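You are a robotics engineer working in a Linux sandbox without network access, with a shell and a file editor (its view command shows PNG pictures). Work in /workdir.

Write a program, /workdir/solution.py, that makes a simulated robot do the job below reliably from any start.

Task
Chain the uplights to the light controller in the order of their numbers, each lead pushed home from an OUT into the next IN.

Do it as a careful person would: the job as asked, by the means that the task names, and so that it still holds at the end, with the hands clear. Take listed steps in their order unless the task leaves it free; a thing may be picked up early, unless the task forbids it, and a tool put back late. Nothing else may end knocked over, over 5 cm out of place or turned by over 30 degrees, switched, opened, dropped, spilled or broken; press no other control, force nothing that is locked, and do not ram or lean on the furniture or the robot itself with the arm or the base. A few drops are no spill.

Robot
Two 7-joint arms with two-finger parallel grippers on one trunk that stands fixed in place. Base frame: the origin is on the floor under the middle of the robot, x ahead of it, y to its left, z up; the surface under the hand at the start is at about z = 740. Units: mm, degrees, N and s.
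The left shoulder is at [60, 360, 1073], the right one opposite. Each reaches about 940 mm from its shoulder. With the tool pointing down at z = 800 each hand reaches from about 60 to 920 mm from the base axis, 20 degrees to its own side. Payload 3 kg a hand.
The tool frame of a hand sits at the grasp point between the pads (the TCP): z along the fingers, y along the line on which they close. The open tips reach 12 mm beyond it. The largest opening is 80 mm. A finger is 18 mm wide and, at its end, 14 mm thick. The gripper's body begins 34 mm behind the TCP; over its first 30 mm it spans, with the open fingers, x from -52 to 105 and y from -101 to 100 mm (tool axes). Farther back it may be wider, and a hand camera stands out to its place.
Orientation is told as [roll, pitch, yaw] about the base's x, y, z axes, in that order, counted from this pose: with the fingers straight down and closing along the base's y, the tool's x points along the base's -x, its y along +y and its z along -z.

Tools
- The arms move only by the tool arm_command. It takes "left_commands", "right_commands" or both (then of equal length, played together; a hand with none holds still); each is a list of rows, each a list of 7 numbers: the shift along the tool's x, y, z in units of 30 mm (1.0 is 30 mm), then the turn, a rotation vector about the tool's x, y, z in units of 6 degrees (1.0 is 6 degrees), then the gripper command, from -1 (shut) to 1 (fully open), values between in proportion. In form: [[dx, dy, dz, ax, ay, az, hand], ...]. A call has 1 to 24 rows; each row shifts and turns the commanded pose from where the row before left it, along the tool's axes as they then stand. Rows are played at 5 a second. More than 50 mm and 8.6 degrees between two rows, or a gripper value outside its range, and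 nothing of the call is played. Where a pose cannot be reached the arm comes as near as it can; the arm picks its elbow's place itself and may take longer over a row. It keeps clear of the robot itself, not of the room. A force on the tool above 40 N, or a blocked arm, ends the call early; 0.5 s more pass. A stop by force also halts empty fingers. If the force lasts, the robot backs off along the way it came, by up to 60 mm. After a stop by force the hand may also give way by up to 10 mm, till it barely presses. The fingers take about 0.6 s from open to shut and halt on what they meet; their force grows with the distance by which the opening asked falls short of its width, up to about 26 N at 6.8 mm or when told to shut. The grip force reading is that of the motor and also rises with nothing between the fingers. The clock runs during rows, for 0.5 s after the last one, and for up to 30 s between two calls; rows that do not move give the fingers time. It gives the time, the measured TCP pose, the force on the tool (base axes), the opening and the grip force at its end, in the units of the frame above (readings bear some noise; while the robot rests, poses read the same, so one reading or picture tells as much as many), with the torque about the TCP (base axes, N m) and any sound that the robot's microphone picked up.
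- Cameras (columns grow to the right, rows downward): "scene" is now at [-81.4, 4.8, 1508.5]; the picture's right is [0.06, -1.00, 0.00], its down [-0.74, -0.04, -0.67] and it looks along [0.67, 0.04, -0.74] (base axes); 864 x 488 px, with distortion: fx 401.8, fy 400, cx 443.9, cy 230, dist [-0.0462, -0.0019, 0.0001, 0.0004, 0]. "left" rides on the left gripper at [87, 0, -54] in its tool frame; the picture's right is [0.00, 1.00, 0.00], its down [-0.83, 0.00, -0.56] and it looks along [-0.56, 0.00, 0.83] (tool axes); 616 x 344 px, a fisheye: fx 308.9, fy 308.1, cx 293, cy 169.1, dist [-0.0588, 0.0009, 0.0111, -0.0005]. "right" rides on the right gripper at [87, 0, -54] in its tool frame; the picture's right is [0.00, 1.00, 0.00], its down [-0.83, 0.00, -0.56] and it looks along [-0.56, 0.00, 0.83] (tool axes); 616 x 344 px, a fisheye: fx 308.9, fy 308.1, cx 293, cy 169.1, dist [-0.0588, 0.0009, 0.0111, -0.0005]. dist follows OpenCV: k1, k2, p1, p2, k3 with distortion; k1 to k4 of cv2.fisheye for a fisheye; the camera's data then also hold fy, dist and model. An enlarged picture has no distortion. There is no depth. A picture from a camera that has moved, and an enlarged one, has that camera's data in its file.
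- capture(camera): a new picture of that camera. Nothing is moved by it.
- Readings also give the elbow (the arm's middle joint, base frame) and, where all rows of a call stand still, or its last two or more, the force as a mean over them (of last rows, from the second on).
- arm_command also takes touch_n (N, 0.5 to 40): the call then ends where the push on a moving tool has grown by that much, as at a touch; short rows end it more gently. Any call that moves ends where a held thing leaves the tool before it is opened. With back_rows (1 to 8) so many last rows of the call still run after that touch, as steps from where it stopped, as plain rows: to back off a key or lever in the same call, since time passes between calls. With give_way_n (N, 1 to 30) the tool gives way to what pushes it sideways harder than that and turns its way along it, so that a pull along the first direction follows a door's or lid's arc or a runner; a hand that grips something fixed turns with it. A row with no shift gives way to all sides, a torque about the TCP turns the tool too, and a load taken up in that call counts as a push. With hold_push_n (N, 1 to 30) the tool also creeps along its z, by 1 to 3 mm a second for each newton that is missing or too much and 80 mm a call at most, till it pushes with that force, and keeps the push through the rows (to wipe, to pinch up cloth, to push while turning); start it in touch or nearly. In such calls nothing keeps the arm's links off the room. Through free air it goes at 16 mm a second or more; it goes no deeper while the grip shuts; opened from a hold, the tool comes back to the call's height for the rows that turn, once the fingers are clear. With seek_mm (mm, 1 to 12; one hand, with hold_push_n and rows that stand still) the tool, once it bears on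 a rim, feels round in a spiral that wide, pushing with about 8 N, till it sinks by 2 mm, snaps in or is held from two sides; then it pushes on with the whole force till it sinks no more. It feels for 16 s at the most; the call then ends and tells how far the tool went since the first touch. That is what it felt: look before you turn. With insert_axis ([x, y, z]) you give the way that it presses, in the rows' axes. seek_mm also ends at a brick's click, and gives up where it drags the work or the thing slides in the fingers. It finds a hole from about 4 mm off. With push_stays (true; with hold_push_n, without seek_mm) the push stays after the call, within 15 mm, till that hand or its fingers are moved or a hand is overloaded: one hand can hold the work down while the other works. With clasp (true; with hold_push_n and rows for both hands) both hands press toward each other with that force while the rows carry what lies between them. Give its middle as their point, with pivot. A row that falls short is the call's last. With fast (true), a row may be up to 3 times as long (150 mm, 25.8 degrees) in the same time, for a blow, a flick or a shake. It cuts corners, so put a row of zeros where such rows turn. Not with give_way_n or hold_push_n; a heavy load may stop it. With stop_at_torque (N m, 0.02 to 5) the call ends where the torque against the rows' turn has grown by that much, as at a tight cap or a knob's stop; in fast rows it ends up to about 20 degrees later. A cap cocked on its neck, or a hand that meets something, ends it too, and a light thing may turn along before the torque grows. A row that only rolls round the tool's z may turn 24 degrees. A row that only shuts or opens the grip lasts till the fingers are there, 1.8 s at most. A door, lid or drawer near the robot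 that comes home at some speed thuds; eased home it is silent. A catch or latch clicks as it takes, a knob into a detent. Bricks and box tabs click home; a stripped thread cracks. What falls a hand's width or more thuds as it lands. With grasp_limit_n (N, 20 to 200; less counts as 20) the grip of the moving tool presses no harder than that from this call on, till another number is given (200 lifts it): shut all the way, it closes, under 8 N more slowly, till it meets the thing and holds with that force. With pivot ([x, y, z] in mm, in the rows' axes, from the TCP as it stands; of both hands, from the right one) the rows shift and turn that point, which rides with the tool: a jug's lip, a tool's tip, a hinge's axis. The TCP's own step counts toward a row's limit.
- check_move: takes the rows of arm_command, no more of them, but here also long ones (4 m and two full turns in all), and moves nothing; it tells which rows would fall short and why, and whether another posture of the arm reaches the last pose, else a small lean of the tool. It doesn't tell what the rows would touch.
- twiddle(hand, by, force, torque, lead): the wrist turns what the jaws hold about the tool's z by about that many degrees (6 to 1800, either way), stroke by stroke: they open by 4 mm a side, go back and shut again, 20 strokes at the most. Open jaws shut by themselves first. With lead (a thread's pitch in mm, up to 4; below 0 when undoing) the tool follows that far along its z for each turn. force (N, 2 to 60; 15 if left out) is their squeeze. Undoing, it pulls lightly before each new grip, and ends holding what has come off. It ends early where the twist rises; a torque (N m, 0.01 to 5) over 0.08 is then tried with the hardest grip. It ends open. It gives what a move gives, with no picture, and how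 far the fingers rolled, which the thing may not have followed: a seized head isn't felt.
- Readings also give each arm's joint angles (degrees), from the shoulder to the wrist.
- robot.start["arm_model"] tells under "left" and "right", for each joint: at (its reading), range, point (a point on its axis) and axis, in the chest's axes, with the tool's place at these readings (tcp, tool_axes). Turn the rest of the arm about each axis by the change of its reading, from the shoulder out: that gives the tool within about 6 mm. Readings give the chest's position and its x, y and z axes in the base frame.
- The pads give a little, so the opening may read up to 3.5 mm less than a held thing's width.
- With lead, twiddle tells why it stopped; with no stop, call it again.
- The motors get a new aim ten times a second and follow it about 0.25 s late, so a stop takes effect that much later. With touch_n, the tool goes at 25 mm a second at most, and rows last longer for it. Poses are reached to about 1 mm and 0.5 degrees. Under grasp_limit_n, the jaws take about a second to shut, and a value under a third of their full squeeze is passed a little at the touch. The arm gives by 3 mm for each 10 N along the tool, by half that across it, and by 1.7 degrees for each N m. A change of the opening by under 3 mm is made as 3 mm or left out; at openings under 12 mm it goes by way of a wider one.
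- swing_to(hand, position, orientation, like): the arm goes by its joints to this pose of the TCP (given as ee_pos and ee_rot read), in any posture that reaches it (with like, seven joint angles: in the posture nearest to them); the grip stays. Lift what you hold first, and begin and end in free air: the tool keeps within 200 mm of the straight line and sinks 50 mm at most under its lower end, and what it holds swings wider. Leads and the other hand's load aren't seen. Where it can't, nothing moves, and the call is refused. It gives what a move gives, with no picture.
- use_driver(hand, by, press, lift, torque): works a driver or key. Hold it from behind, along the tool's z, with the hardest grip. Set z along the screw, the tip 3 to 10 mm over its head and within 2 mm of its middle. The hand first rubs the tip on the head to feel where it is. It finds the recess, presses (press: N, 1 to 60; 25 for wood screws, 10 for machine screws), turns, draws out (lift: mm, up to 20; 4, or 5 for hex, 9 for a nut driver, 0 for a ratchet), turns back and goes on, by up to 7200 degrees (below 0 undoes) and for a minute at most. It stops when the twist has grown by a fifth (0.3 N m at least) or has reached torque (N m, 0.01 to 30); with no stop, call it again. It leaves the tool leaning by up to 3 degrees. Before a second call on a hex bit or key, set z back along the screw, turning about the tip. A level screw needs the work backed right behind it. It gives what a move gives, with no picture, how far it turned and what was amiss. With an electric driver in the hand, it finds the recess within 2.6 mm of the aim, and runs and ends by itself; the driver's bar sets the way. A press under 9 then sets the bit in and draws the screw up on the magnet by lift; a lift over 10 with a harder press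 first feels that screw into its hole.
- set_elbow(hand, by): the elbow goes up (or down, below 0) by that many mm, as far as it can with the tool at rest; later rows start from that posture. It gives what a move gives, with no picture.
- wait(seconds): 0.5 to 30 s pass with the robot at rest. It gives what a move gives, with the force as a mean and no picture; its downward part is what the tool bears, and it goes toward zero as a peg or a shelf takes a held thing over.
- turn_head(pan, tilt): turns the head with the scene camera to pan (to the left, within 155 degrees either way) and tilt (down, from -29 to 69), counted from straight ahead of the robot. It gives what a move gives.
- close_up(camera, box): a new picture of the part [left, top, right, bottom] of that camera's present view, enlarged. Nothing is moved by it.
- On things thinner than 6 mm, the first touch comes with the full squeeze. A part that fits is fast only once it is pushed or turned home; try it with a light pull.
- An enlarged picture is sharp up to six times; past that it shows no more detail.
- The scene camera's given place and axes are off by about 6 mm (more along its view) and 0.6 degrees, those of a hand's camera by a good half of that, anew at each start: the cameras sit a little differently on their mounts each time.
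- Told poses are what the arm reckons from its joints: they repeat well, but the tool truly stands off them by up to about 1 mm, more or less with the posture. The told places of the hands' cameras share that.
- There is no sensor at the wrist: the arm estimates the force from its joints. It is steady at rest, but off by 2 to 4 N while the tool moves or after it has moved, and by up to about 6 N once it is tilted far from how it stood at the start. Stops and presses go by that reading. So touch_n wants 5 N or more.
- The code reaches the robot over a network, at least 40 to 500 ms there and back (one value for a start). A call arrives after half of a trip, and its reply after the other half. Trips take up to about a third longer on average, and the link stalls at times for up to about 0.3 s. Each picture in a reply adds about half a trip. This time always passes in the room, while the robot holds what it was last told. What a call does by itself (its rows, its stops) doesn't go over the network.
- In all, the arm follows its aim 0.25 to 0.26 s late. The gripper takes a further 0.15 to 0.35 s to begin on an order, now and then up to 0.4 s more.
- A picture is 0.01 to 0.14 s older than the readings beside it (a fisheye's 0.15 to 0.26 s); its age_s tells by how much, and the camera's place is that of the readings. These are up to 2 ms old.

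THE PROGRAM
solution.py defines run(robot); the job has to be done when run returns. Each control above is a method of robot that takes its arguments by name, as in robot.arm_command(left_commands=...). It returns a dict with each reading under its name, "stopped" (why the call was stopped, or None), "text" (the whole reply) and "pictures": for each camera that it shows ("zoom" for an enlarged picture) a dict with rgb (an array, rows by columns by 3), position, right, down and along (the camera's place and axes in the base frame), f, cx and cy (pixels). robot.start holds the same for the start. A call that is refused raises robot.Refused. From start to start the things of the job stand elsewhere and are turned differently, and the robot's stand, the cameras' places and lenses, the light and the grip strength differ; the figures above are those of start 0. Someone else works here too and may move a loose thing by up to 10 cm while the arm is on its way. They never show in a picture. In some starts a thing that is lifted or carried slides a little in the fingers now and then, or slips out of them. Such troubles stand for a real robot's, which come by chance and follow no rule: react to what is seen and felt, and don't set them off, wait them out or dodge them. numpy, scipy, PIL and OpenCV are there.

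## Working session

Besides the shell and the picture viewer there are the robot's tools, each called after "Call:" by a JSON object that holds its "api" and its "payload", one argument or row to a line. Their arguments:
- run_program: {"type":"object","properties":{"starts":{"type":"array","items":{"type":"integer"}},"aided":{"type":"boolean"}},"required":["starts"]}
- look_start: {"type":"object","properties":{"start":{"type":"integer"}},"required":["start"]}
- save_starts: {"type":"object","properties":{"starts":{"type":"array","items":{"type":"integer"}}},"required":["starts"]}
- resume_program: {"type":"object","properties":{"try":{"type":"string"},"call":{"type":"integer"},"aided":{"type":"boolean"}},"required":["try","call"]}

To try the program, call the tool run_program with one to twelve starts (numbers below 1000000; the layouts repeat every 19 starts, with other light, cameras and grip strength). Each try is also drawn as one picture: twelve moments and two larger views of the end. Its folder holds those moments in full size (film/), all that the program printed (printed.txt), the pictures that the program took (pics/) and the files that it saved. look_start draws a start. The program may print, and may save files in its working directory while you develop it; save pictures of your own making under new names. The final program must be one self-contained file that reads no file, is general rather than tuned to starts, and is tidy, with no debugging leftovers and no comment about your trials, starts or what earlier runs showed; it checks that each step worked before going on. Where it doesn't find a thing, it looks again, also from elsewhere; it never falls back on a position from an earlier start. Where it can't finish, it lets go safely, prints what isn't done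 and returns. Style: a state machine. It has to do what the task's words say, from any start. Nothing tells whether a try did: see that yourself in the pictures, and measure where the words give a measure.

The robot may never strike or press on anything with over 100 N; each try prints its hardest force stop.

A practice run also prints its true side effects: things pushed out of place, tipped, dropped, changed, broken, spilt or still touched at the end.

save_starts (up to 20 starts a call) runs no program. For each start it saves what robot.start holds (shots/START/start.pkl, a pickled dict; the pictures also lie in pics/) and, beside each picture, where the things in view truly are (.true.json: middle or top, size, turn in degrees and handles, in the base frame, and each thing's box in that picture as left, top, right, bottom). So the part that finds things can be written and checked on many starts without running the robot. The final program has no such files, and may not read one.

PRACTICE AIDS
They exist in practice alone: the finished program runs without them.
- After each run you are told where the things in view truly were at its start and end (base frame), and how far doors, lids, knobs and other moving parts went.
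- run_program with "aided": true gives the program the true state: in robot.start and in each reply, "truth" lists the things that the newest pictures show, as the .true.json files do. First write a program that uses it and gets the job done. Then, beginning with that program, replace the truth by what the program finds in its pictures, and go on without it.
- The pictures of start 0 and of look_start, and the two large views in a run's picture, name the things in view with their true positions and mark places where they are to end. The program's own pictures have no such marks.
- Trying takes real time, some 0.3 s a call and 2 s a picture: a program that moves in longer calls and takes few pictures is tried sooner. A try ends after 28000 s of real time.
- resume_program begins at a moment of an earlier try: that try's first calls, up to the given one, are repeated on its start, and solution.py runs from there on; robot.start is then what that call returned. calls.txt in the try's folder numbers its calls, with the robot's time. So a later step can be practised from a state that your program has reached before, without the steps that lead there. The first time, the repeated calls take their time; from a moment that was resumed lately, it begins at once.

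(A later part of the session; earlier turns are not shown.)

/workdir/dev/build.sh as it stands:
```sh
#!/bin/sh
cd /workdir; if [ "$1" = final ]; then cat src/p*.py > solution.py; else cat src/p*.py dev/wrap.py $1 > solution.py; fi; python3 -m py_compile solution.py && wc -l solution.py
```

Call:
{"api": "run_program", "payload": {
  "starts": [114,115,116,117,118,119,120,121,122,123,124,125],
  "aided": false
}}

```text
start 114: the program ran to its end; ended at 454 s after 248 calls; force stops 0; side effects: none; picture: runs/029_start114/film.png
truly, at the start (base frame, mm): red lead middle [510.0, 377.0, 743.0]; red plug middle [670.0, 415.0, 747.0], turned -116.0 degrees; red plug middle [577.0, 227.0, 747.0], turned -116.0 degrees; blue lead middle [432.0, -5.0, 743.0]; blue plug middle [507.0, 141.0, 747.0], turned -67.0 degrees; blue plug middle [589.0, -52.0, 747.0], turned -67.0 degrees; yellow lead middle [487.0, -342.0, 743.0]; yellow plug middle [567.0, -198.0, 747.0], turned -69.0 degrees; yellow plug middle [644.0, -393.0, 747.0], turned -69.0 degrees; uplight middle [691.0, -236.0, 819.0], turned -84.0 degrees; uplight middle [718.0, -78.0, 819.0], turned -96.0 degrees; uplight middle [713.0, 92.0, 819.0], turned -83.0 degrees; light controller middle [732.0, 290.0, 785.0], turned -90.0 degrees
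truly, at the end (base frame, mm): red lead middle [540.0, 107.0, 773.0]; red plug middle [655.0, 245.0, 790.0], turned -90.0 degrees; red plug middle [651.0, -40.0, 790.0], turned -96.0 degrees; blue lead middle [519.0, 5.0, 763.0]; blue plug middle [640.0, 115.0, 790.0], turned -83.0 degrees; blue plug middle [646.0, -102.0, 790.0], turned -95.0 degrees; yellow lead middle [517.0, -84.0, 769.0]; yellow plug middle [648.0, 53.0, 790.0], turned -83.0 degrees; yellow plug middle [617.0, -212.0, 790.0], turned -85.0 degrees

start 115: the program ran to its end; ended at 1111 s after 568 calls; force stops 0; side effects: none; picture: runs/029_start115/film.png
truly, at the start (base frame, mm): red lead middle [599.0, 282.0, 743.0]; red plug middle [753.0, 338.0, 747.0], turned -110.0 degrees; red plug middle [682.0, 141.0, 747.0], turned -110.0 degrees; blue lead middle [495.0, -200.0, 743.0]; blue plug middle [622.0, -95.0, 747.0], turned -90.0 degrees; blue plug middle [622.0, -305.0, 747.0], turned -90.0 degrees; yellow lead middle [410.0, -218.0, 738.0]; yellow plug middle [560.0, -153.0, 748.0], turned -106.0 degrees; yellow plug middle [502.0, -352.0, 747.0], turned -105.0 degrees; uplight middle [800.0, -341.0, 819.0], turned -93.0 degrees; uplight middle [787.0, -160.0, 819.0], turned -110.0 degrees
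truly, at the end (base frame, mm): red lead middle [625.0, 2.0, 773.0]; red plug middle [727.0, 135.0, 790.0], turned -83.0 degrees; red plug middle [734.0, -106.0, 790.0], turned 70.0 degrees; blue lead middle [596.0, -49.0, 763.0]; blue plug middle [730.0, 31.0, 790.0], turned -83.0 degrees; blue plug middle [712.0, -165.0, 790.0], turned -110.0 degrees; yellow lead middle [617.0, -172.0, 782.0]; yellow plug middle [738.0, -30.0, 790.0], turned -83.0 degrees; yellow plug middle [732.0, -306.0, 790.0], turned -93.0 degrees
Setback in aim: the red plug sits badly in the fingers
Setback in aim: the red plug sits badly in the fingers
Setback in aim: the red plug sits badly in the fingers
Setback in aim: the red plug sits badly in the fingers
Setback in aim: the red plug sits badly in the fingers
Setback in aim: the red plug sits badly in the fingers
Setback in aim: the red plug sits badly in the fingers
Setback in aim: the red plug sits badly in the fingers
Setback in aim: the red plug sits badly in the fingers
Setback in aim: the red plug sits badly in the fingers
Setback in take: the fingers met something above the red plug
Setback in take: the fingers met something above the red plug

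start 116: the program ran to its end; ended at 511 s after 256 calls; force stops 0; side effects: none; picture: runs/029_start116/film.png
truly, at the start (base frame, mm): red lead middle [490.0, 171.0, 744.0]; red plug middle [641.0, 234.0, 747.0], turned -108.0 degrees; red plug middle [579.0, 33.0, 748.0], turned -107.0 degrees; blue lead middle [525.0, -13.0, 743.0]; blue plug middle [638.0, 108.0, 747.0], turned -83.0 degrees; blue plug middle [664.0, -101.0, 747.0], turned -83.0 degrees; yellow lead middle [536.0, -282.0, 743.0]; yellow plug middle [667.0, -182.0, 747.0], turned -92.0 degrees; yellow plug middle [659.0, -392.0, 747.0], turned -92.0 degrees; uplight middle [727.0, -274.0, 819.0], turned -92.0 degrees
truly, at the end (base frame, mm): red lead middle [653.0, 49.0, 770.0]; red plug middle [776.0, 184.0, 790.0], turned -84.0 degrees; red plug middle [766.0, -85.0, 790.0], turned -95.0 degrees; blue lead middle [635.0, -29.0, 764.0]; blue plug middle [753.0, 77.0, 790.0], turned -93.0 degrees; blue plug middle [760.0, -146.0, 790.0], turned -96.0 degrees; yellow lead middle [608.0, -125.0, 769.0]; yellow plug middle [751.0, 15.0, 790.0], turned -93.0 degrees; yellow plug middle [671.0, -267.0, 790.0], turned -75.0 degrees

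start 117: the program ran to its end; ended at 402 s after 225 calls; force stops 0; side effects: none; picture: runs/029_start117/film.png
truly, at the start (base frame, mm): red lead middle [544.0, 144.0, 744.0]; red plug middle [671.0, 248.0, 747.0], turned -90.0 degrees; red plug middle [670.0, 38.0, 747.0], turned -91.0 degrees; blue lead middle [536.0, 4.0, 743.0]; blue plug middle [670.0, 100.0, 747.0], turned -94.0 degrees; blue plug middle [655.0, -109.0, 747.0], turned -94.0 degrees; yellow lead middle [532.0, -330.0, 743.0]; yellow plug middle [626.0, -194.0, 747.0], turned -74.0 degrees; yellow plug middle [682.0, -396.0, 747.0], turned -74.0 degrees; light controller middle [849.0, 229.0, 785.0], turned -83.0 degrees; uplight middle [829.0, 36.0, 819.0], turned -100.0 degrees
truly, at the end (base frame, mm): red lead middle [647.0, 51.0, 767.0]; red plug middle [777.0, 175.0, 790.0], turned -84.0 degrees; red plug middle [755.0, -82.0, 790.0], turned -98.0 degrees; blue lead middle [636.0, -17.0, 763.0]; blue plug middle [765.0, 78.0, 790.0], turned -100.0 degrees; blue plug middle [747.0, -144.0, 790.0], turned -98.0 degrees; yellow lead middle [635.0, -91.0, 766.0]; yellow plug middle [755.0, 17.0, 790.0], turned -100.0 degrees; yellow plug middle [750.0, -239.0, 790.0], turned -105.0 degrees

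start 118: the program ran to its end; ended at 560 s after 287 calls; force stops 0; side effects: none; picture: runs/029_start118/film.png
truly, at the start (base frame, mm): red lead middle [477.0, 185.0, 743.0]; red plug middle [564.0, 324.0, 747.0], turned -72.0 degrees; red plug middle [630.0, 125.0, 747.0], turned -72.0 degrees; blue lead middle [476.0, -170.0, 744.0]; blue plug middle [614.0, -79.0, 747.0], turned -96.0 degrees; blue plug middle [591.0, -289.0, 748.0], turned -96.0 degrees; yellow lead middle [530.0, -350.0, 743.0]; yellow plug middle [683.0, -289.0, 747.0], turned -108.0 degrees; yellow plug middle [619.0, -489.0, 747.0], turned -108.0 degrees; uplight middle [772.0, -153.0, 819.0], turned -99.0 degrees; uplight middle [850.0, -333.0, 819.0], turned -94.0 degrees
truly, at the end (base frame, mm): red lead middle [588.0, 22.0, 766.0]; red plug middle [706.0, 138.0, 790.0], turned -93.0 degrees; red plug middle [707.0, -111.0, 790.0], turned -99.0 degrees; blue lead middle [593.0, -60.0, 763.0]; blue plug middle [736.0, 27.0, 790.0], turned -87.0 degrees; blue plug middle [698.0, -173.0, 790.0], turned -99.0 degrees; yellow lead middle [640.0, -175.0, 780.0]; yellow plug middle [782.0, -298.0, 790.0], turned 86.0 degrees; yellow plug middle [739.0, -35.0, 790.0], turned -87.0 degrees

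start 119: the program ran to its end; ended at 510 s after 257 calls; force stops 0; side effects: none; picture: runs/029_start119/film.png
truly, at the start (base frame, mm): red lead middle [453.0, 202.0, 743.0]; red plug middle [510.0, 356.0, 747.0], turned -60.0 degrees; red plug middle [615.0, 175.0, 747.0], turned -60.0 degrees; blue lead middle [451.0, -59.0, 743.0]; blue plug middle [548.0, 80.0, 747.0], turned -68.0 degrees; blue plug middle [594.0, -112.0, 747.0], turned -68.0 degrees; yellow lead middle [493.0, -252.0, 743.0]; yellow plug middle [642.0, -185.0, 747.0], turned -104.0 degrees; yellow plug middle [590.0, -386.0, 747.0], turned -106.0 degrees; uplight middle [770.0, 35.0, 819.0], turned -88.0 degrees; light controller middle [801.0, 236.0, 785.0], turned -86.0 degrees; uplight middle [749.0, -299.0, 819.0], turned -89.0 degrees
truly, at the end (base frame, mm): red lead middle [619.0, 56.0, 773.0]; red plug middle [727.0, 187.0, 790.0], turned -86.0 degrees; red plug middle [748.0, -82.0, 790.0], turned -101.0 degrees; blue lead middle [597.0, -60.0, 764.0]; blue plug middle [711.0, 39.0, 790.0], turned -71.0 degrees; blue plug middle [736.0, -143.0, 790.0], turned -101.0 degrees; yellow lead middle [586.0, -152.0, 767.0]; yellow plug middle [732.0, -20.0, 790.0], turned -71.0 degrees; yellow plug middle [679.0, -269.0, 790.0], turned -89.0 degrees

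start 120: the program ran to its end; ended at 492 s after 250 calls; force stops 0; side effects: none; picture: runs/029_start120/film.png
truly, at the start (base frame, mm): red lead middle [403.0, 395.0, 737.0]; red plug middle [540.0, 484.0, 747.0], turned -96.0 degrees; red plug middle [517.0, 278.0, 747.0], turned -96.0 degrees; blue lead middle [470.0, 40.0, 744.0]; blue plug middle [590.0, 141.0, 747.0], turned -89.0 degrees; blue plug middle [605.0, -57.0, 747.0], turned -89.0 degrees; yellow lead middle [499.0, -52.0, 743.0]; yellow plug middle [597.0, 80.0, 747.0], turned -77.0 degrees; yellow plug middle [648.0, -124.0, 747.0], turned -78.0 degrees; uplight middle [832.0, -142.0, 819.0], turned -113.0 degrees; uplight middle [774.0, 40.0, 819.0], turned -83.0 degrees; light controller middle [796.0, 374.0, 785.0], turned -83.0 degrees; uplight middle [756.0, 198.0, 819.0], turned -91.0 degrees
truly, at the end (base frame, mm): red lead middle [596.0, 186.0, 770.0]; red plug middle [725.0, 320.0, 790.0], turned -83.0 degrees; red plug middle [701.0, 62.0, 790.0], turned -83.0 degrees; blue lead middle [580.0, 107.0, 763.0]; blue plug middle [687.0, 231.0, 790.0], turned -91.0 degrees; blue plug middle [709.0, 0.0, 790.0], turned -83.0 degrees; yellow lead middle [625.0, 25.0, 763.0]; yellow plug middle [684.0, 169.0, 790.0], turned -91.0 degrees; yellow plug middle [779.0, -112.0, 790.0], turned -97.0 degrees

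start 121: the program ran to its end; ended at 419 s after 230 calls; force stops 0; side effects: none; picture: runs/029_start121/film.png
truly, at the start (base frame, mm): red lead middle [361.0, 252.0, 739.0]; red plug middle [478.0, 366.0, 747.0], turned -85.0 degrees; red plug middle [495.0, 159.0, 747.0], turned -85.0 degrees; blue lead middle [469.0, 36.0, 743.0]; blue plug middle [595.0, 142.0, 747.0], turned -90.0 degrees; blue plug middle [596.0, -68.0, 747.0], turned -90.0 degrees; yellow lead middle [552.0, -280.0, 743.0]; yellow plug middle [706.0, -222.0, 747.0], turned -109.0 degrees; yellow plug middle [638.0, -420.0, 747.0], turned -109.0 degrees; uplight middle [719.0, 93.0, 819.0], turned -82.0 degrees; uplight middle [718.0, -60.0, 819.0], turned -91.0 degrees; light controller middle [736.0, 287.0, 785.0], turned -87.0 degrees; uplight middle [830.0, -214.0, 819.0], turned -82.0 degrees
truly, at the end (base frame, mm): red lead middle [538.0, 104.0, 770.0]; red plug middle [661.0, 237.0, 790.0], turned -87.0 degrees; red plug middle [649.0, -27.0, 790.0], turned -91.0 degrees; blue lead middle [523.0, 9.0, 762.0]; blue plug middle [646.0, 114.0, 790.0], turned -82.0 degrees; blue plug middle [648.0, -89.0, 790.0], turned -91.0 degrees; yellow lead middle [590.0, -100.0, 779.0]; yellow plug middle [756.0, -194.0, 790.0], turned 99.0 degrees; yellow plug middle [655.0, 52.0, 790.0], turned -82.0 degrees

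start 122: the program ran to its end; ended at 505 s after 249 calls; force stops 0; side effects: none; picture: runs/029_start122/film.png
truly, at the start (base frame, mm): red lead middle [498.0, 282.0, 744.0]; red plug middle [566.0, 431.0, 747.0], turned -63.0 degrees; red plug middle [657.0, 247.0, 748.0], turned -65.0 degrees; blue lead middle [545.0, 111.0, 743.0]; blue plug middle [692.0, 188.0, 747.0], turned -102.0 degrees; blue plug middle [647.0, -17.0, 747.0], turned -102.0 degrees; yellow lead middle [513.0, -220.0, 743.0]; yellow plug middle [605.0, -83.0, 747.0], turned -73.0 degrees; yellow plug middle [665.0, -284.0, 747.0], turned -73.0 degrees; uplight middle [839.0, -196.0, 819.0], turned -107.0 degrees; uplight middle [821.0, -13.0, 819.0], turned -98.0 degrees
truly, at the end (base frame, mm): red lead middle [644.0, 172.0, 768.0]; red plug middle [761.0, 313.0, 790.0], turned -82.0 degrees; red plug middle [756.0, 27.0, 790.0], turned -98.0 degrees; blue lead middle [637.0, 87.0, 763.0]; blue plug middle [769.0, 189.0, 790.0], turned -92.0 degrees; blue plug middle [748.0, -34.0, 790.0], turned -98.0 degrees; yellow lead middle [655.0, -2.0, 771.0]; yellow plug middle [767.0, 127.0, 790.0], turned -93.0 degrees; yellow plug middle [780.0, -146.0, 790.0], turned -107.0 degrees

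start 123: the program ran to its end; ended at 443 s after 242 calls; force stops 1, the hardest at 40 N; side effects: none; picture: runs/029_start123/film.png
truly, at the start (base frame, mm): red lead middle [453.0, 320.0, 743.0]; red plug middle [594.0, 405.0, 747.0], turned -99.0 degrees; red plug middle [562.0, 198.0, 747.0], turned -99.0 degrees; blue lead middle [426.0, -5.0, 743.0]; blue plug middle [535.0, 117.0, 747.0], turned -82.0 degrees; blue plug middle [566.0, -90.0, 747.0], turned -82.0 degrees; yellow lead middle [440.0, -256.0, 743.0]; yellow plug middle [583.0, -174.0, 747.0], turned -100.0 degrees; yellow plug middle [547.0, -381.0, 747.0], turned -100.0 degrees; uplight middle [705.0, -221.0, 819.0], turned -90.0 degrees; uplight middle [719.0, 101.0, 819.0], turned -90.0 degrees; uplight middle [741.0, -48.0, 819.0], turned -95.0 degrees; light controller middle [740.0, 290.0, 785.0], turned -91.0 degrees
truly, at the end (base frame, mm): red lead middle [550.0, 121.0, 771.0]; red plug middle [662.0, 247.0, 790.0], turned -91.0 degrees; red plug middle [675.0, -11.0, 790.0], turned -95.0 degrees; blue lead middle [535.0, 30.0, 763.0]; blue plug middle [650.0, 129.0, 790.0], turned -88.0 degrees; blue plug middle [668.0, -72.0, 790.0], turned -95.0 degrees; yellow lead middle [526.0, -61.0, 766.0]; yellow plug middle [651.0, 67.0, 790.0], turned -88.0 degrees; yellow plug middle [635.0, -190.0, 790.0], turned -90.0 degrees

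start 124: the program ran to its end; ended at 417 s after 212 calls; force stops 0; side effects: none; picture: runs/029_start124/film.png
truly, at the start (base frame, mm): red lead middle [431.0, 326.0, 742.0]; red plug middle [590.0, 366.0, 747.0], turned -115.0 degrees; red plug middle [500.0, 177.0, 747.0], turned -115.0 degrees; blue lead middle [499.0, 46.0, 743.0]; blue plug middle [640.0, 131.0, 747.0], turned -98.0 degrees; blue plug middle [609.0, -76.0, 747.0], turned -98.0 degrees; yellow lead middle [511.0, -302.0, 743.0]; yellow plug middle [549.0, -142.0, 747.0], turned -53.0 degrees; yellow plug middle [676.0, -310.0, 747.0], turned -53.0 degrees; uplight middle [802.0, -211.0, 819.0], turned -89.0 degrees; uplight middle [808.0, -61.0, 819.0], turned -98.0 degrees
truly, at the end (base frame, mm): red lead middle [613.0, 122.0, 770.0]; red plug middle [709.0, 261.0, 790.0], turned -90.0 degrees; red plug middle [743.0, -21.0, 790.0], turned -97.0 degrees; blue lead middle [609.0, 36.0, 763.0]; blue plug middle [728.0, 133.0, 790.0], turned -95.0 degrees; blue plug middle [735.0, -83.0, 790.0], turned -97.0 degrees; yellow lead middle [611.0, -54.0, 767.0]; yellow plug middle [723.0, 72.0, 790.0], turned -95.0 degrees; yellow plug middle [731.0, -182.0, 790.0], turned -89.0 degrees

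start 125: the program ran to its end; ended at 493 s after 263 calls; force stops 0; side effects: none; picture: runs/029_start125/film.png
truly, at the start (base frame, mm): red lead middle [465.0, 207.0, 741.0]; red plug middle [609.0, 285.0, 747.0], turned -101.0 degrees; red plug middle [570.0, 81.0, 748.0], turned -102.0 degrees; blue lead middle [534.0, 74.0, 743.0]; blue plug middle [673.0, 163.0, 747.0], turned -97.0 degrees; blue plug middle [647.0, -46.0, 747.0], turned -97.0 degrees; yellow lead middle [639.0, -363.0, 743.0]; yellow plug middle [725.0, -223.0, 747.0], turned -71.0 degrees; yellow plug middle [793.0, -422.0, 747.0], turned -71.0 degrees; light controller middle [831.0, 284.0, 785.0], turned -87.0 degrees; uplight middle [842.0, 93.0, 819.0], turned -85.0 degrees
truly, at the end (base frame, mm): red lead middle [647.0, 112.0, 769.0]; red plug middle [755.0, 235.0, 790.0], turned -88.0 degrees; red plug middle [779.0, -22.0, 790.0], turned -104.0 degrees; blue lead middle [642.0, 30.0, 762.0]; blue plug middle [770.0, 118.0, 790.0], turned -85.0 degrees; blue plug middle [763.0, -82.0, 790.0], turned -104.0 degrees; yellow lead middle [684.0, -74.0, 776.0]; yellow plug middle [832.0, -196.0, 790.0], turned 80.0 degrees; yellow plug middle [775.0, 56.0, 790.0], turned -85.0 degrees
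```

View /workdir/runs/029_start115/film.png

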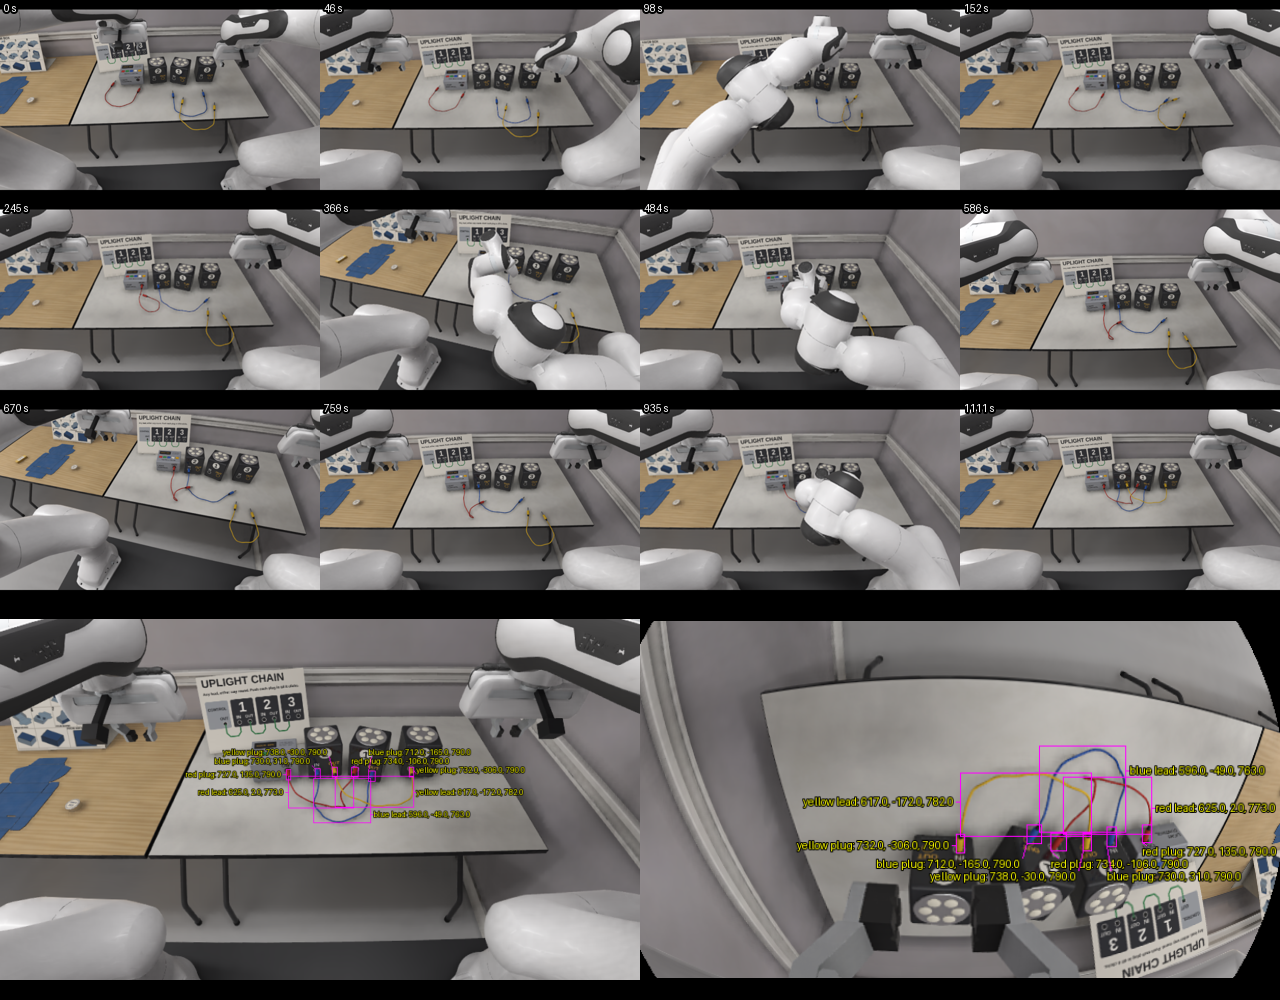

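```bash
cd /workdir && ls runs/029_start115/pics/*.png | xargs -n1 basename | tr '\n' ' '; echo; awk '{print $1,$2,$4}' runs/029_start115/calls.txt | sed -n 55,190p | tr '\n' ';'; cat dev/mont.py; cat dev/mkres.py
```

```text
000_left.png 000_right.png 000_scene.png 004_scene.png 005_zoom.png 009_zoom.png 013_zoom.png 016_zoom.png 020_zoom.png 027_zoom.png 031_zoom.png 034_zoom.png 038_zoom.png 042_zoom.png 043_zoom.png 044_zoom.png 048_zoom.png 066_zoom.png 067_zoom.png 068_zoom.png 072_zoom.png 083_zoom.png 105_zoom.png 106_zoom.png 107_zoom.png 111_zoom.png 128_zoom.png 129_zoom.png 133_zoom.png 142_zoom.png 162_zoom.png 163_zoom.png 166_zoom.png 182_zoom.png 183_zoom.png 187_zoom.png 197_zoom.png 206_scene.png 207_zoom.png 208_zoom.png 211_zoom.png 220_zoom.png 229_scene.png 230_zoom.png 231_zoom.png 234_zoom.png 244_zoom.png 252_scene.png 253_zoom.png 254_zoom.png 257_zoom.png 267_zoom.png 275_scene.png 276_zoom.png 277_zoom.png 280_zoom.png 289_zoom.png 297_scene.png 298_zoom.png 299_zoom.png 302_zoom.png 311_zoom.png 320_scene.png 321_zoom.png 322_zoom.png 325_zoom.png 333_zoom.png 342_scene.png 343_zoom.png 344_zoom.png 347_zoom.png 356_zoom.png 365_scene.png 366_zoom.png 367_zoom.png 370_zoom.png 379_zoom.png 388_scene.png 389_zoom.png 390_zoom.png 393_zoom.png 402_zoom.png 411_scene.png 412_zoom.png 413_zoom.png 416_zoom.png 424_scene.png 425_zoom.png 426_zoom.png 429_zoom.png 438_scene.png 439_zoom.png 440_zoom.png 443_zoom.png 455_zoom.png 456_zoom.png 460_zoom.png 472_zoom.png 473_zoom.png 476_zoom.png 486_zoom.png 515_zoom.png 516_zoom.png 519_zoom.png 528_zoom.png 558_zoom.png 559_zoom.png 562_zoom.png 571_zoom.png 589_zoom.png 590_zoom.png 593_zoom.png 602_zoom.png 620_zoom.png 621_zoom.png 
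55 97.9 swing_to;56 99.0 arm_command;57 99.2 close_up;58 102.3 arm_command;59 103.4 arm_command;60 104.3 arm_command;61 105.9 arm_command;62 107.2 arm_command;63 108.9 arm_command;64 110.9 arm_command;65 112.0 arm_command;66 112.2 close_up;67 115.4 arm_command;68 116.5 arm_command;69 119.4 arm_command;70 121.6 arm_command;71 123.9 arm_command;72 126.2 arm_command;73 128.6 arm_command;74 130.9 arm_command;75 133.2 arm_command;76 135.4 arm_command;77 137.9 arm_command;78 140.2 arm_command;79 141.7 arm_command;80 143.9 arm_command;81 145.0 arm_command;82 148.5 swing_to;83 148.6 close_up;84 150.7 close_up;85 152.5 close_up;86 155.4 swing_to;87 156.5 arm_command;88 156.7 close_up;89 160.7 swing_to;90 163.6 arm_command;91 164.6 arm_command;92 165.5 arm_command;93 167.2 arm_command;94 168.4 arm_command;95 170.1 arm_command;96 173.5 arm_command;97 175.8 arm_command;98 177.0 arm_command;99 179.7 arm_command;100 180.8 arm_command;101 185.6 swing_to;102 185.8 close_up;103 187.5 close_up;104 193.4 swing_to;105 194.5 arm_command;106 194.7 close_up;107 197.9 arm_command;108 198.9 arm_command;109 200.6 arm_command;110 201.9 arm_command;111 203.6 arm_command;112 206.8 arm_command;113 207.9 arm_command;114 208.1 close_up;115 211.6 arm_command;116 212.8 arm_command;117 215.9 arm_command;118 218.2 arm_command;119 220.5 arm_command;120 222.8 arm_command;121 225.1 arm_command;122 227.3 arm_command;123 229.6 arm_command;124 231.9 arm_command;125 234.1 arm_command;126 236.4 arm_command;127 238.3 arm_command;128 240.6 arm_command;129 241.7 arm_command;130 244.9 swing_to;131 245.1 close_up;132 247.8 close_up;133 255.7 swing_to;134 256.8 arm_command;135 257.0 close_up;136 261.1 arm_command;137 262.2 arm_command;138 263.9 arm_command;139 265.2 arm_command;140 269.0 arm_command;141 269.9 arm_command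;142 274.2 arm_command;143 275.1 arm_command;144 277.3 arm_command;145 278.4 arm_command;146 281.1 arm_command;147 282.2 arm_command;148 286.3 swing_to;149 286.4 close_up;150 289.3 close_up;151 295.9 swing_to;152 297.0 arm_command;153 297.2 close_up;154 300.6 arm_command;155 301.7 arm_command;156 302.5 arm_command;157 304.2 arm_command;158 305.3 arm_command;159 308.4 arm_command;160 310.9 arm_command;161 311.9 arm_command;162 312.1 close_up;163 316.8 arm_command;164 319.1 arm_command;165 320.4 arm_command;166 323.1 arm_command;167 324.1 arm_command;168 328.1 swing_to;169 329.4 turn_head;170 329.6 capture;171 329.9 close_up;172 332.6 close_up;173 339.8 swing_to;174 340.9 arm_command;175 341.1 close_up;176 344.3 arm_command;177 345.6 arm_command;178 347.3 arm_command;179 348.5 arm_command;180 351.9 arm_command;181 354.6 arm_command;182 355.7 arm_command;183 355.9 close_up;184 360.1 arm_command;185 362.4 arm_command;186 363.7 arm_command;187 366.4 arm_command;188 367.6 arm_command;189 371.7 swing_to;190 373.2 turn_head;import sys,cv2,numpy as np,os
# mont.py dir cols size names...
d,cols,sz=sys.argv[1],int(sys.argv[2]),int(sys.argv[3]); ims=[]
for n in sys.argv[4:]:
    a=cv2.imread(os.path.join(d,n if n.endswith('.png') else n+'.png'))
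    s=sz/a.shape[1]; a=cv2.resize(a,None,fx=s,fy=s,interpolation=cv2.INTER_AREA if s<1 else cv2.INTER_CUBIC)[:,:sz]
    cv2.putText(a,os.path.basename(n),(4,16),0,.5,(0,255,0),1); ims.append(a)
rows=[]
for i in range(0,len(ims),cols):
    r=ims[i:i+cols]; h=max(a.shape[0] for a in r); o=np.zeros((h,cols*sz,3),np.uint8)
    for j,a in enumerate(r): o[:a.shape[0],j*sz:j*sz+a.shape[1]]=a
    rows.append(o)
cv2.imwrite('/workdir/v/a.png',np.vstack(rows))
# mkres.py RUN CALL [extra code file] : dev build that resumes with that run's calibration
import sys,pickle,os
s=pickle.load(open('runs/%s/state%s.pkl'%(sys.argv[1],sys.argv[2]),'rb')); m=pickle.load(open('shots/0/start.pkl','rb'))['arm_model']
open('dev/res.py','w').write('''
def run(robot):
    t = time.time(); r = _Robot(robot); st = dict(robot.wait(seconds=0.5)); st.setdefault('arm_model', %r)
    st['pictures'] = {h: robot.capture(camera=h)['pictures'][h] for h in HANDS}; r.start = st
    j = Job(r); j.calibrated = True; j.head.mount = np.array(%r); j.snapped = set(%r); j.pushed = %r; j.clearings = [0, 1, 2]
    for a, m in zip(j.arms, %r): a.mount = np.array(m); a.asked = a.opening
    try: j.run()
    except Exception: L(traceback.format_exc()); raise
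    L('real', time.time() - t)
'''%(m,s['head'].tolist(),list(s['snapped']),s['pushed'],[x.tolist() for x in s['mounts']])+(open(sys.argv[3]).read() if len(sys.argv)>3 else ''))
os.system('dev/build.sh dev/res.py')
```

```bash
cd /workdir && python3 dev/mont.py runs/029_start115/pics 4 400 133_zoom 142_zoom 166_zoom 187_zoom 197_zoom 211_zoom 220_zoom 244_zoom 267_zoom 393_zoom 402_zoom 416_zoom 443_zoom 460_zoom 476_zoom 486_zoom
```

```text
(no output)
```

View /workdir/v/a.png

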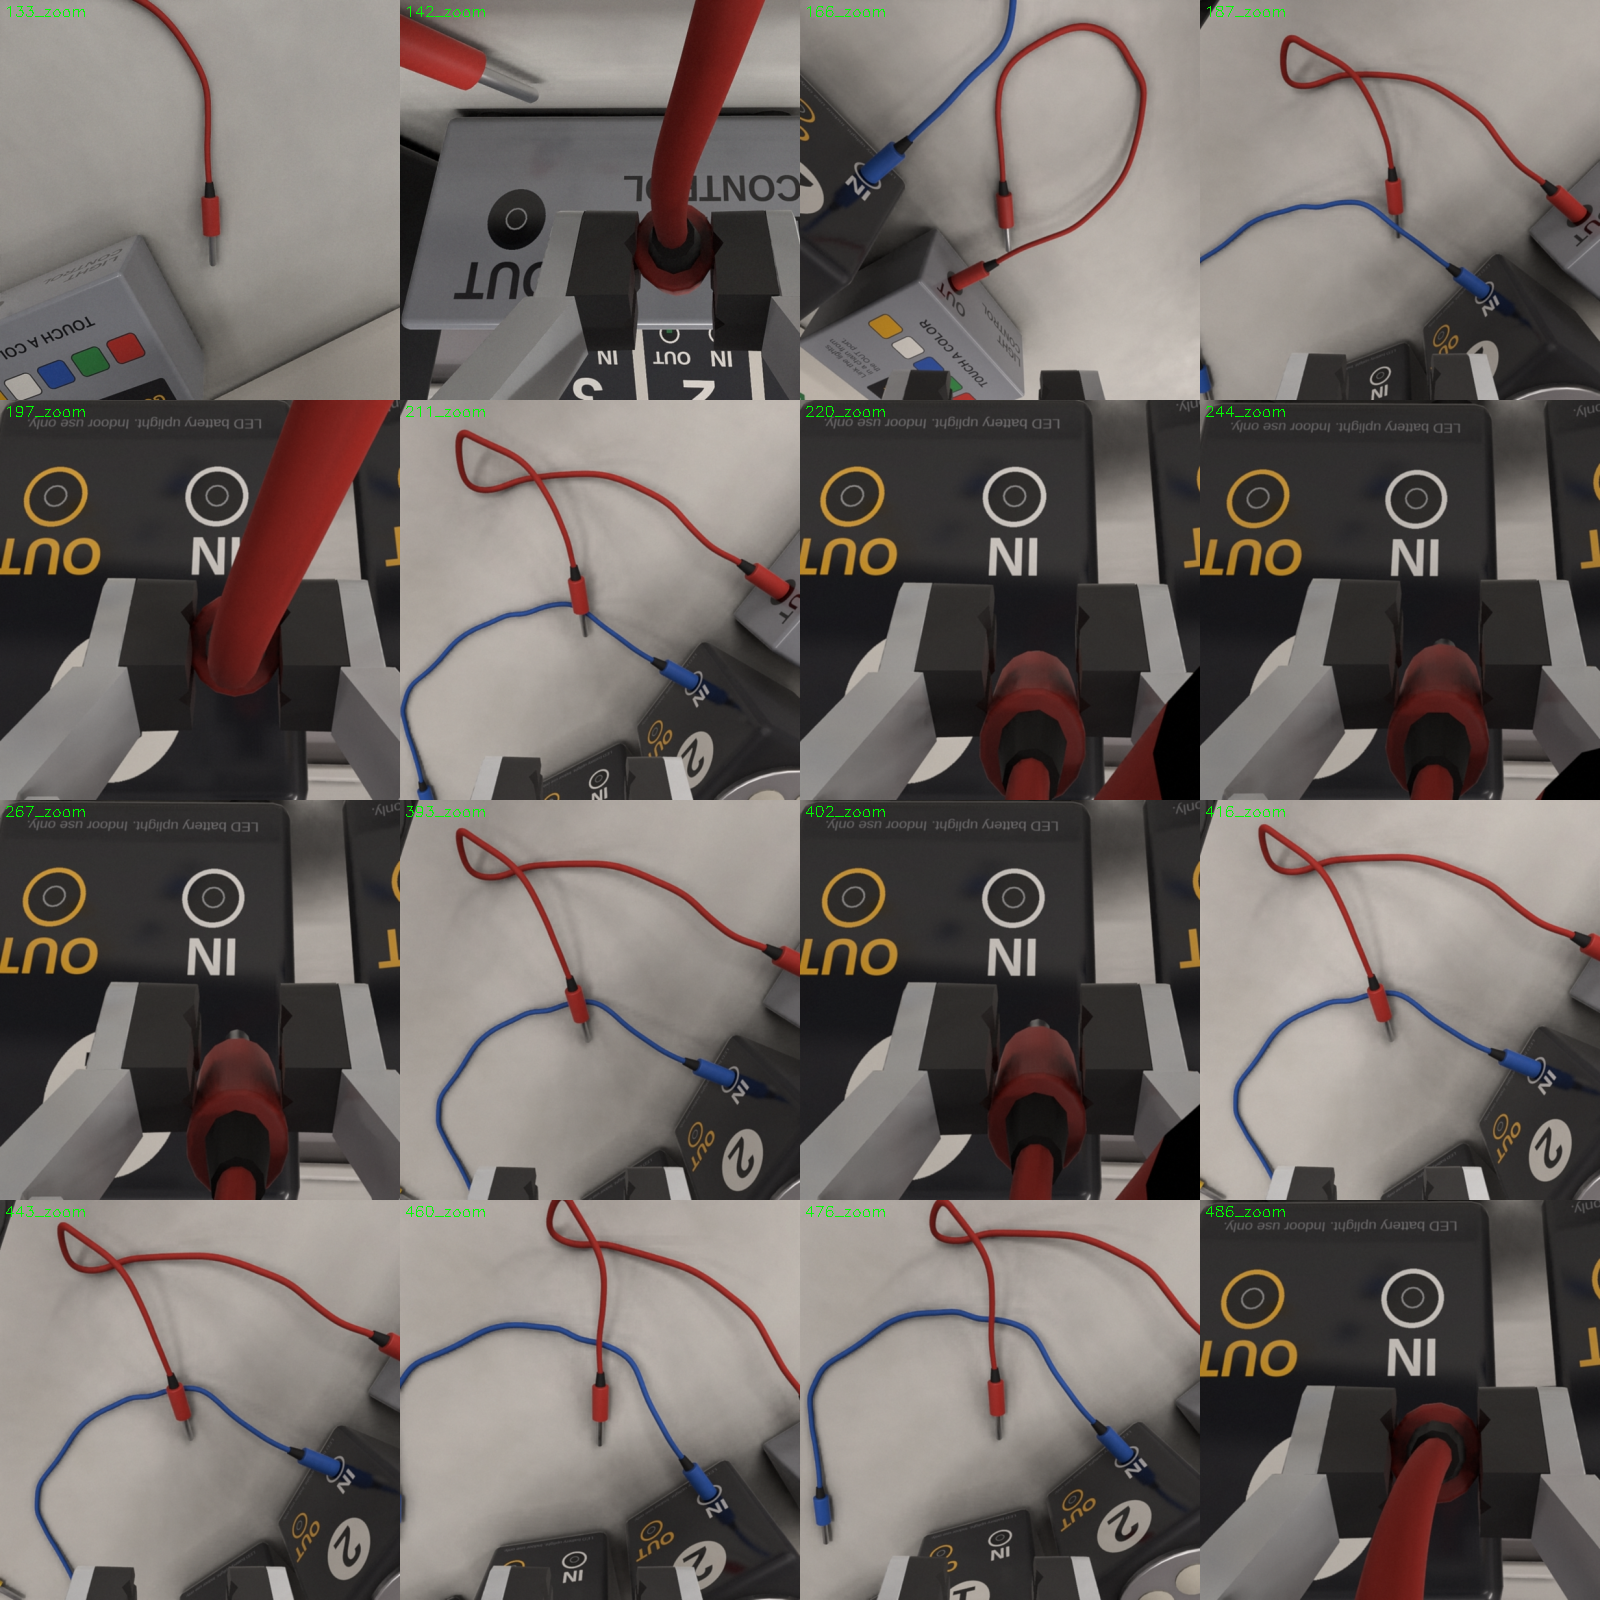

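```bash
cd /workdir && awk '{printf "%s %s %s; ", $1,$2,substr($4,1,5)}' runs/029_start123/calls.txt | sed 's/arm_c;/;/g' | fold -w 220; head -3 runs/029_start123/calls.txt; cat runs/029_start123/printed.txt; ls runs/029_start123/pics/*.png | xargs -n1 basename | tr '\n' ' '
```

```text
1 2.0 swing; 2 3.8 swing; 3 5.0 turn_; 4 5.0 captu; 5 6.6 close; 6 10.9 ; 7 11.8 ; 8 11.9 close; 9 14.6 ; 10 15.6 ; 11 15.7 close; 12 17.7 ; 13 18.6 ; 14 18.7 close; 15 21.4 ; 16 22.4 ; 17 22.4 close; 18 26.0 ; 19 28.3 s
wing; 20 31.3 ; 21 32.3 ; 22 32.4 close; 23 35.0 ; 24 36.0 ; 25 36.1 close; 26 38.0 ; 27 38.9 ; 28 39.0 close; 29 41.7 ; 30 42.7 ; 31 42.8 close; 32 46.8 ; 33 49.1 swing; 34 49.2 close; 35 51.0 close; 36 57.2 swing; 37 5
8.1 ; 38 58.2 close; 39 61.3 ; 40 62.3 ; 41 63.0 ; 42 64.6 ; 43 65.8 ; 44 67.4 ; 45 68.8 ; 46 69.8 ; 47 69.9 close; 48 73.2 ; 49 74.1 ; 50 74.9 ; 51 77.7 ; 52 79.9 ; 53 82.0 ; 54 84.2 ; 55 86.4 ; 56 88.6 ; 57 90.8 ; 58 9
3.0 ; 59 95.2 ; 60 97.4 ; 61 99.6 ; 62 101.8 ; 63 103.8 ; 64 106.0 ; 65 106.9 ; 66 110.8 swing; 67 110.9 close; 68 112.6 close; 69 119.2 swing; 70 120.2 ; 71 120.2 close; 72 123.3 ; 73 124.3 ; 74 125.1 ; 75 126.7 ; 76 12
7.9 ; 77 129.4 ; 78 131.0 ; 79 132.0 ; 80 132.1 close; 81 135.7 ; 82 136.7 ; 83 139.2 ; 84 141.4 ; 85 143.6 ; 86 145.8 ; 87 148.0 ; 88 150.1 ; 89 152.3 ; 90 154.5 ; 91 156.9 ; 92 159.1 ; 93 160.5 ; 94 162.7 ; 95 163.8 ; 
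96 167.4 swing; 97 167.6 close; 98 169.1 close; 99 174.2 swing; 100 175.2 ; 101 175.2 close; 102 178.4 ; 103 179.3 ; 104 180.1 ; 105 181.7 ; 106 182.9 ; 107 184.4 ; 108 187.0 ; 109 189.6 ; 110 190.6 ; 111 193.2 ; 112 194
.2 ; 113 196.8 swing; 114 196.8 close; 115 198.5 close; 116 204.1 swing; 117 205.1 ; 118 205.2 close; 119 208.3 ; 120 209.4 ; 121 210.2 ; 122 211.7 ; 123 212.9 ; 124 214.5 ; 125 216.1 ; 126 217.1 ; 127 217.2 close; 128 2
23.4 ; 129 224.5 ; 130 227.3 ; 131 229.5 ; 132 231.7 ; 133 233.8 ; 134 236.0 ; 135 238.2 ; 136 240.5 ; 137 242.7 ; 138 244.9 ; 139 247.0 ; 140 249.2 ; 141 251.5 ; 142 253.7 ; 143 255.9 ; 144 258.1 ; 145 260.4 ; 146 262.6
 ; 147 264.8 ; 148 266.8 ; 149 267.9 ; 150 270.1 ; 151 271.2 ; 152 274.3 swing; 153 274.4 close; 154 276.4 close; 155 282.5 swing; 156 283.4 ; 157 283.5 close; 158 286.8 ; 159 287.8 ; 160 289.4 ; 161 290.6 ; 162 292.2 ; 
163 293.4 ; 164 294.3 ; 165 294.4 close; 166 297.7 ; 167 298.7 ; 168 299.5 ; 169 302.5 ; 170 304.8 ; 171 307.0 ; 172 309.2 ; 173 311.5 ; 174 313.6 ; 175 315.8 ; 176 318.0 ; 177 320.2 ; 178 322.2 ; 179 324.4 ; 180 325.4 ;
 181 329.0 swing; 182 329.1 close; 183 330.8 close; 184 337.0 swing; 185 338.0 ; 186 338.1 close; 187 341.2 ; 188 342.2 ; 189 343.0 ; 190 344.6 ; 191 345.7 ; 192 347.3 ; 193 350.1 ; 194 351.1 ; 195 351.2 close; 196 354.7
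 ; 197 355.8 ; 198 356.6 ; 199 359.2 ; 200 361.3 ; 201 363.5 ; 202 365.7 ; 203 367.9 ; 204 370.1 ; 205 372.3 ; 206 374.5 ; 207 376.1 ; 208 378.2 ; 209 379.2 ; 210 383.4 swing; 211 383.5 close; 212 385.9 close; 213 391.6 
swing; 214 392.6 ; 215 392.6 close; 216 395.8 ; 217 396.8 ; 218 397.5 ; 219 399.1 ; 220 400.1 ; 221 401.6 ; 222 404.9 ; 223 405.8 ; 224 405.9 close; 225 409.6 ; 226 410.6 ; 227 411.4 ; 228 414.4 ; 229 416.6 ; 230 418.8 ;
 231 421.0 ; 232 423.2 ; 233 425.4 ; 234 427.6 ; 235 430.0 ; 236 432.2 ; 237 434.0 ; 238 436.2 ; 239 437.3 ; 240 440.9 swing; 241 441.0 close; 242 442.9 close; 1 2.0 s swing_to
2 3.8 s swing_to
3 5.0 s turn_head
000_left.png 000_right.png 000_scene.png 004_scene.png 005_zoom.png 009_zoom.png 012_zoom.png 016_zoom.png 019_zoom.png 026_zoom.png 029_zoom.png 033_zoom.png 036_zoom.png 040_zoom.png 041_zoom.png 045_zoom.png 056_zoom.png 082_zoom.png 083_zoom.png 088_zoom.png 098_zoom.png 119_zoom.png 120_zoom.png 124_zoom.png 139_zoom.png 140_zoom.png 144_zoom.png 154_zoom.png 184_zoom.png 185_zoom.png 188_zoom.png 197_zoom.png 216_zoom.png 217_zoom.png 221_zoom.png 230_zoom.png 248_zoom.png 249_zoom.png 252_zoom.png 262_zoom.png 281_zoom.png 282_zoom.png 
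```

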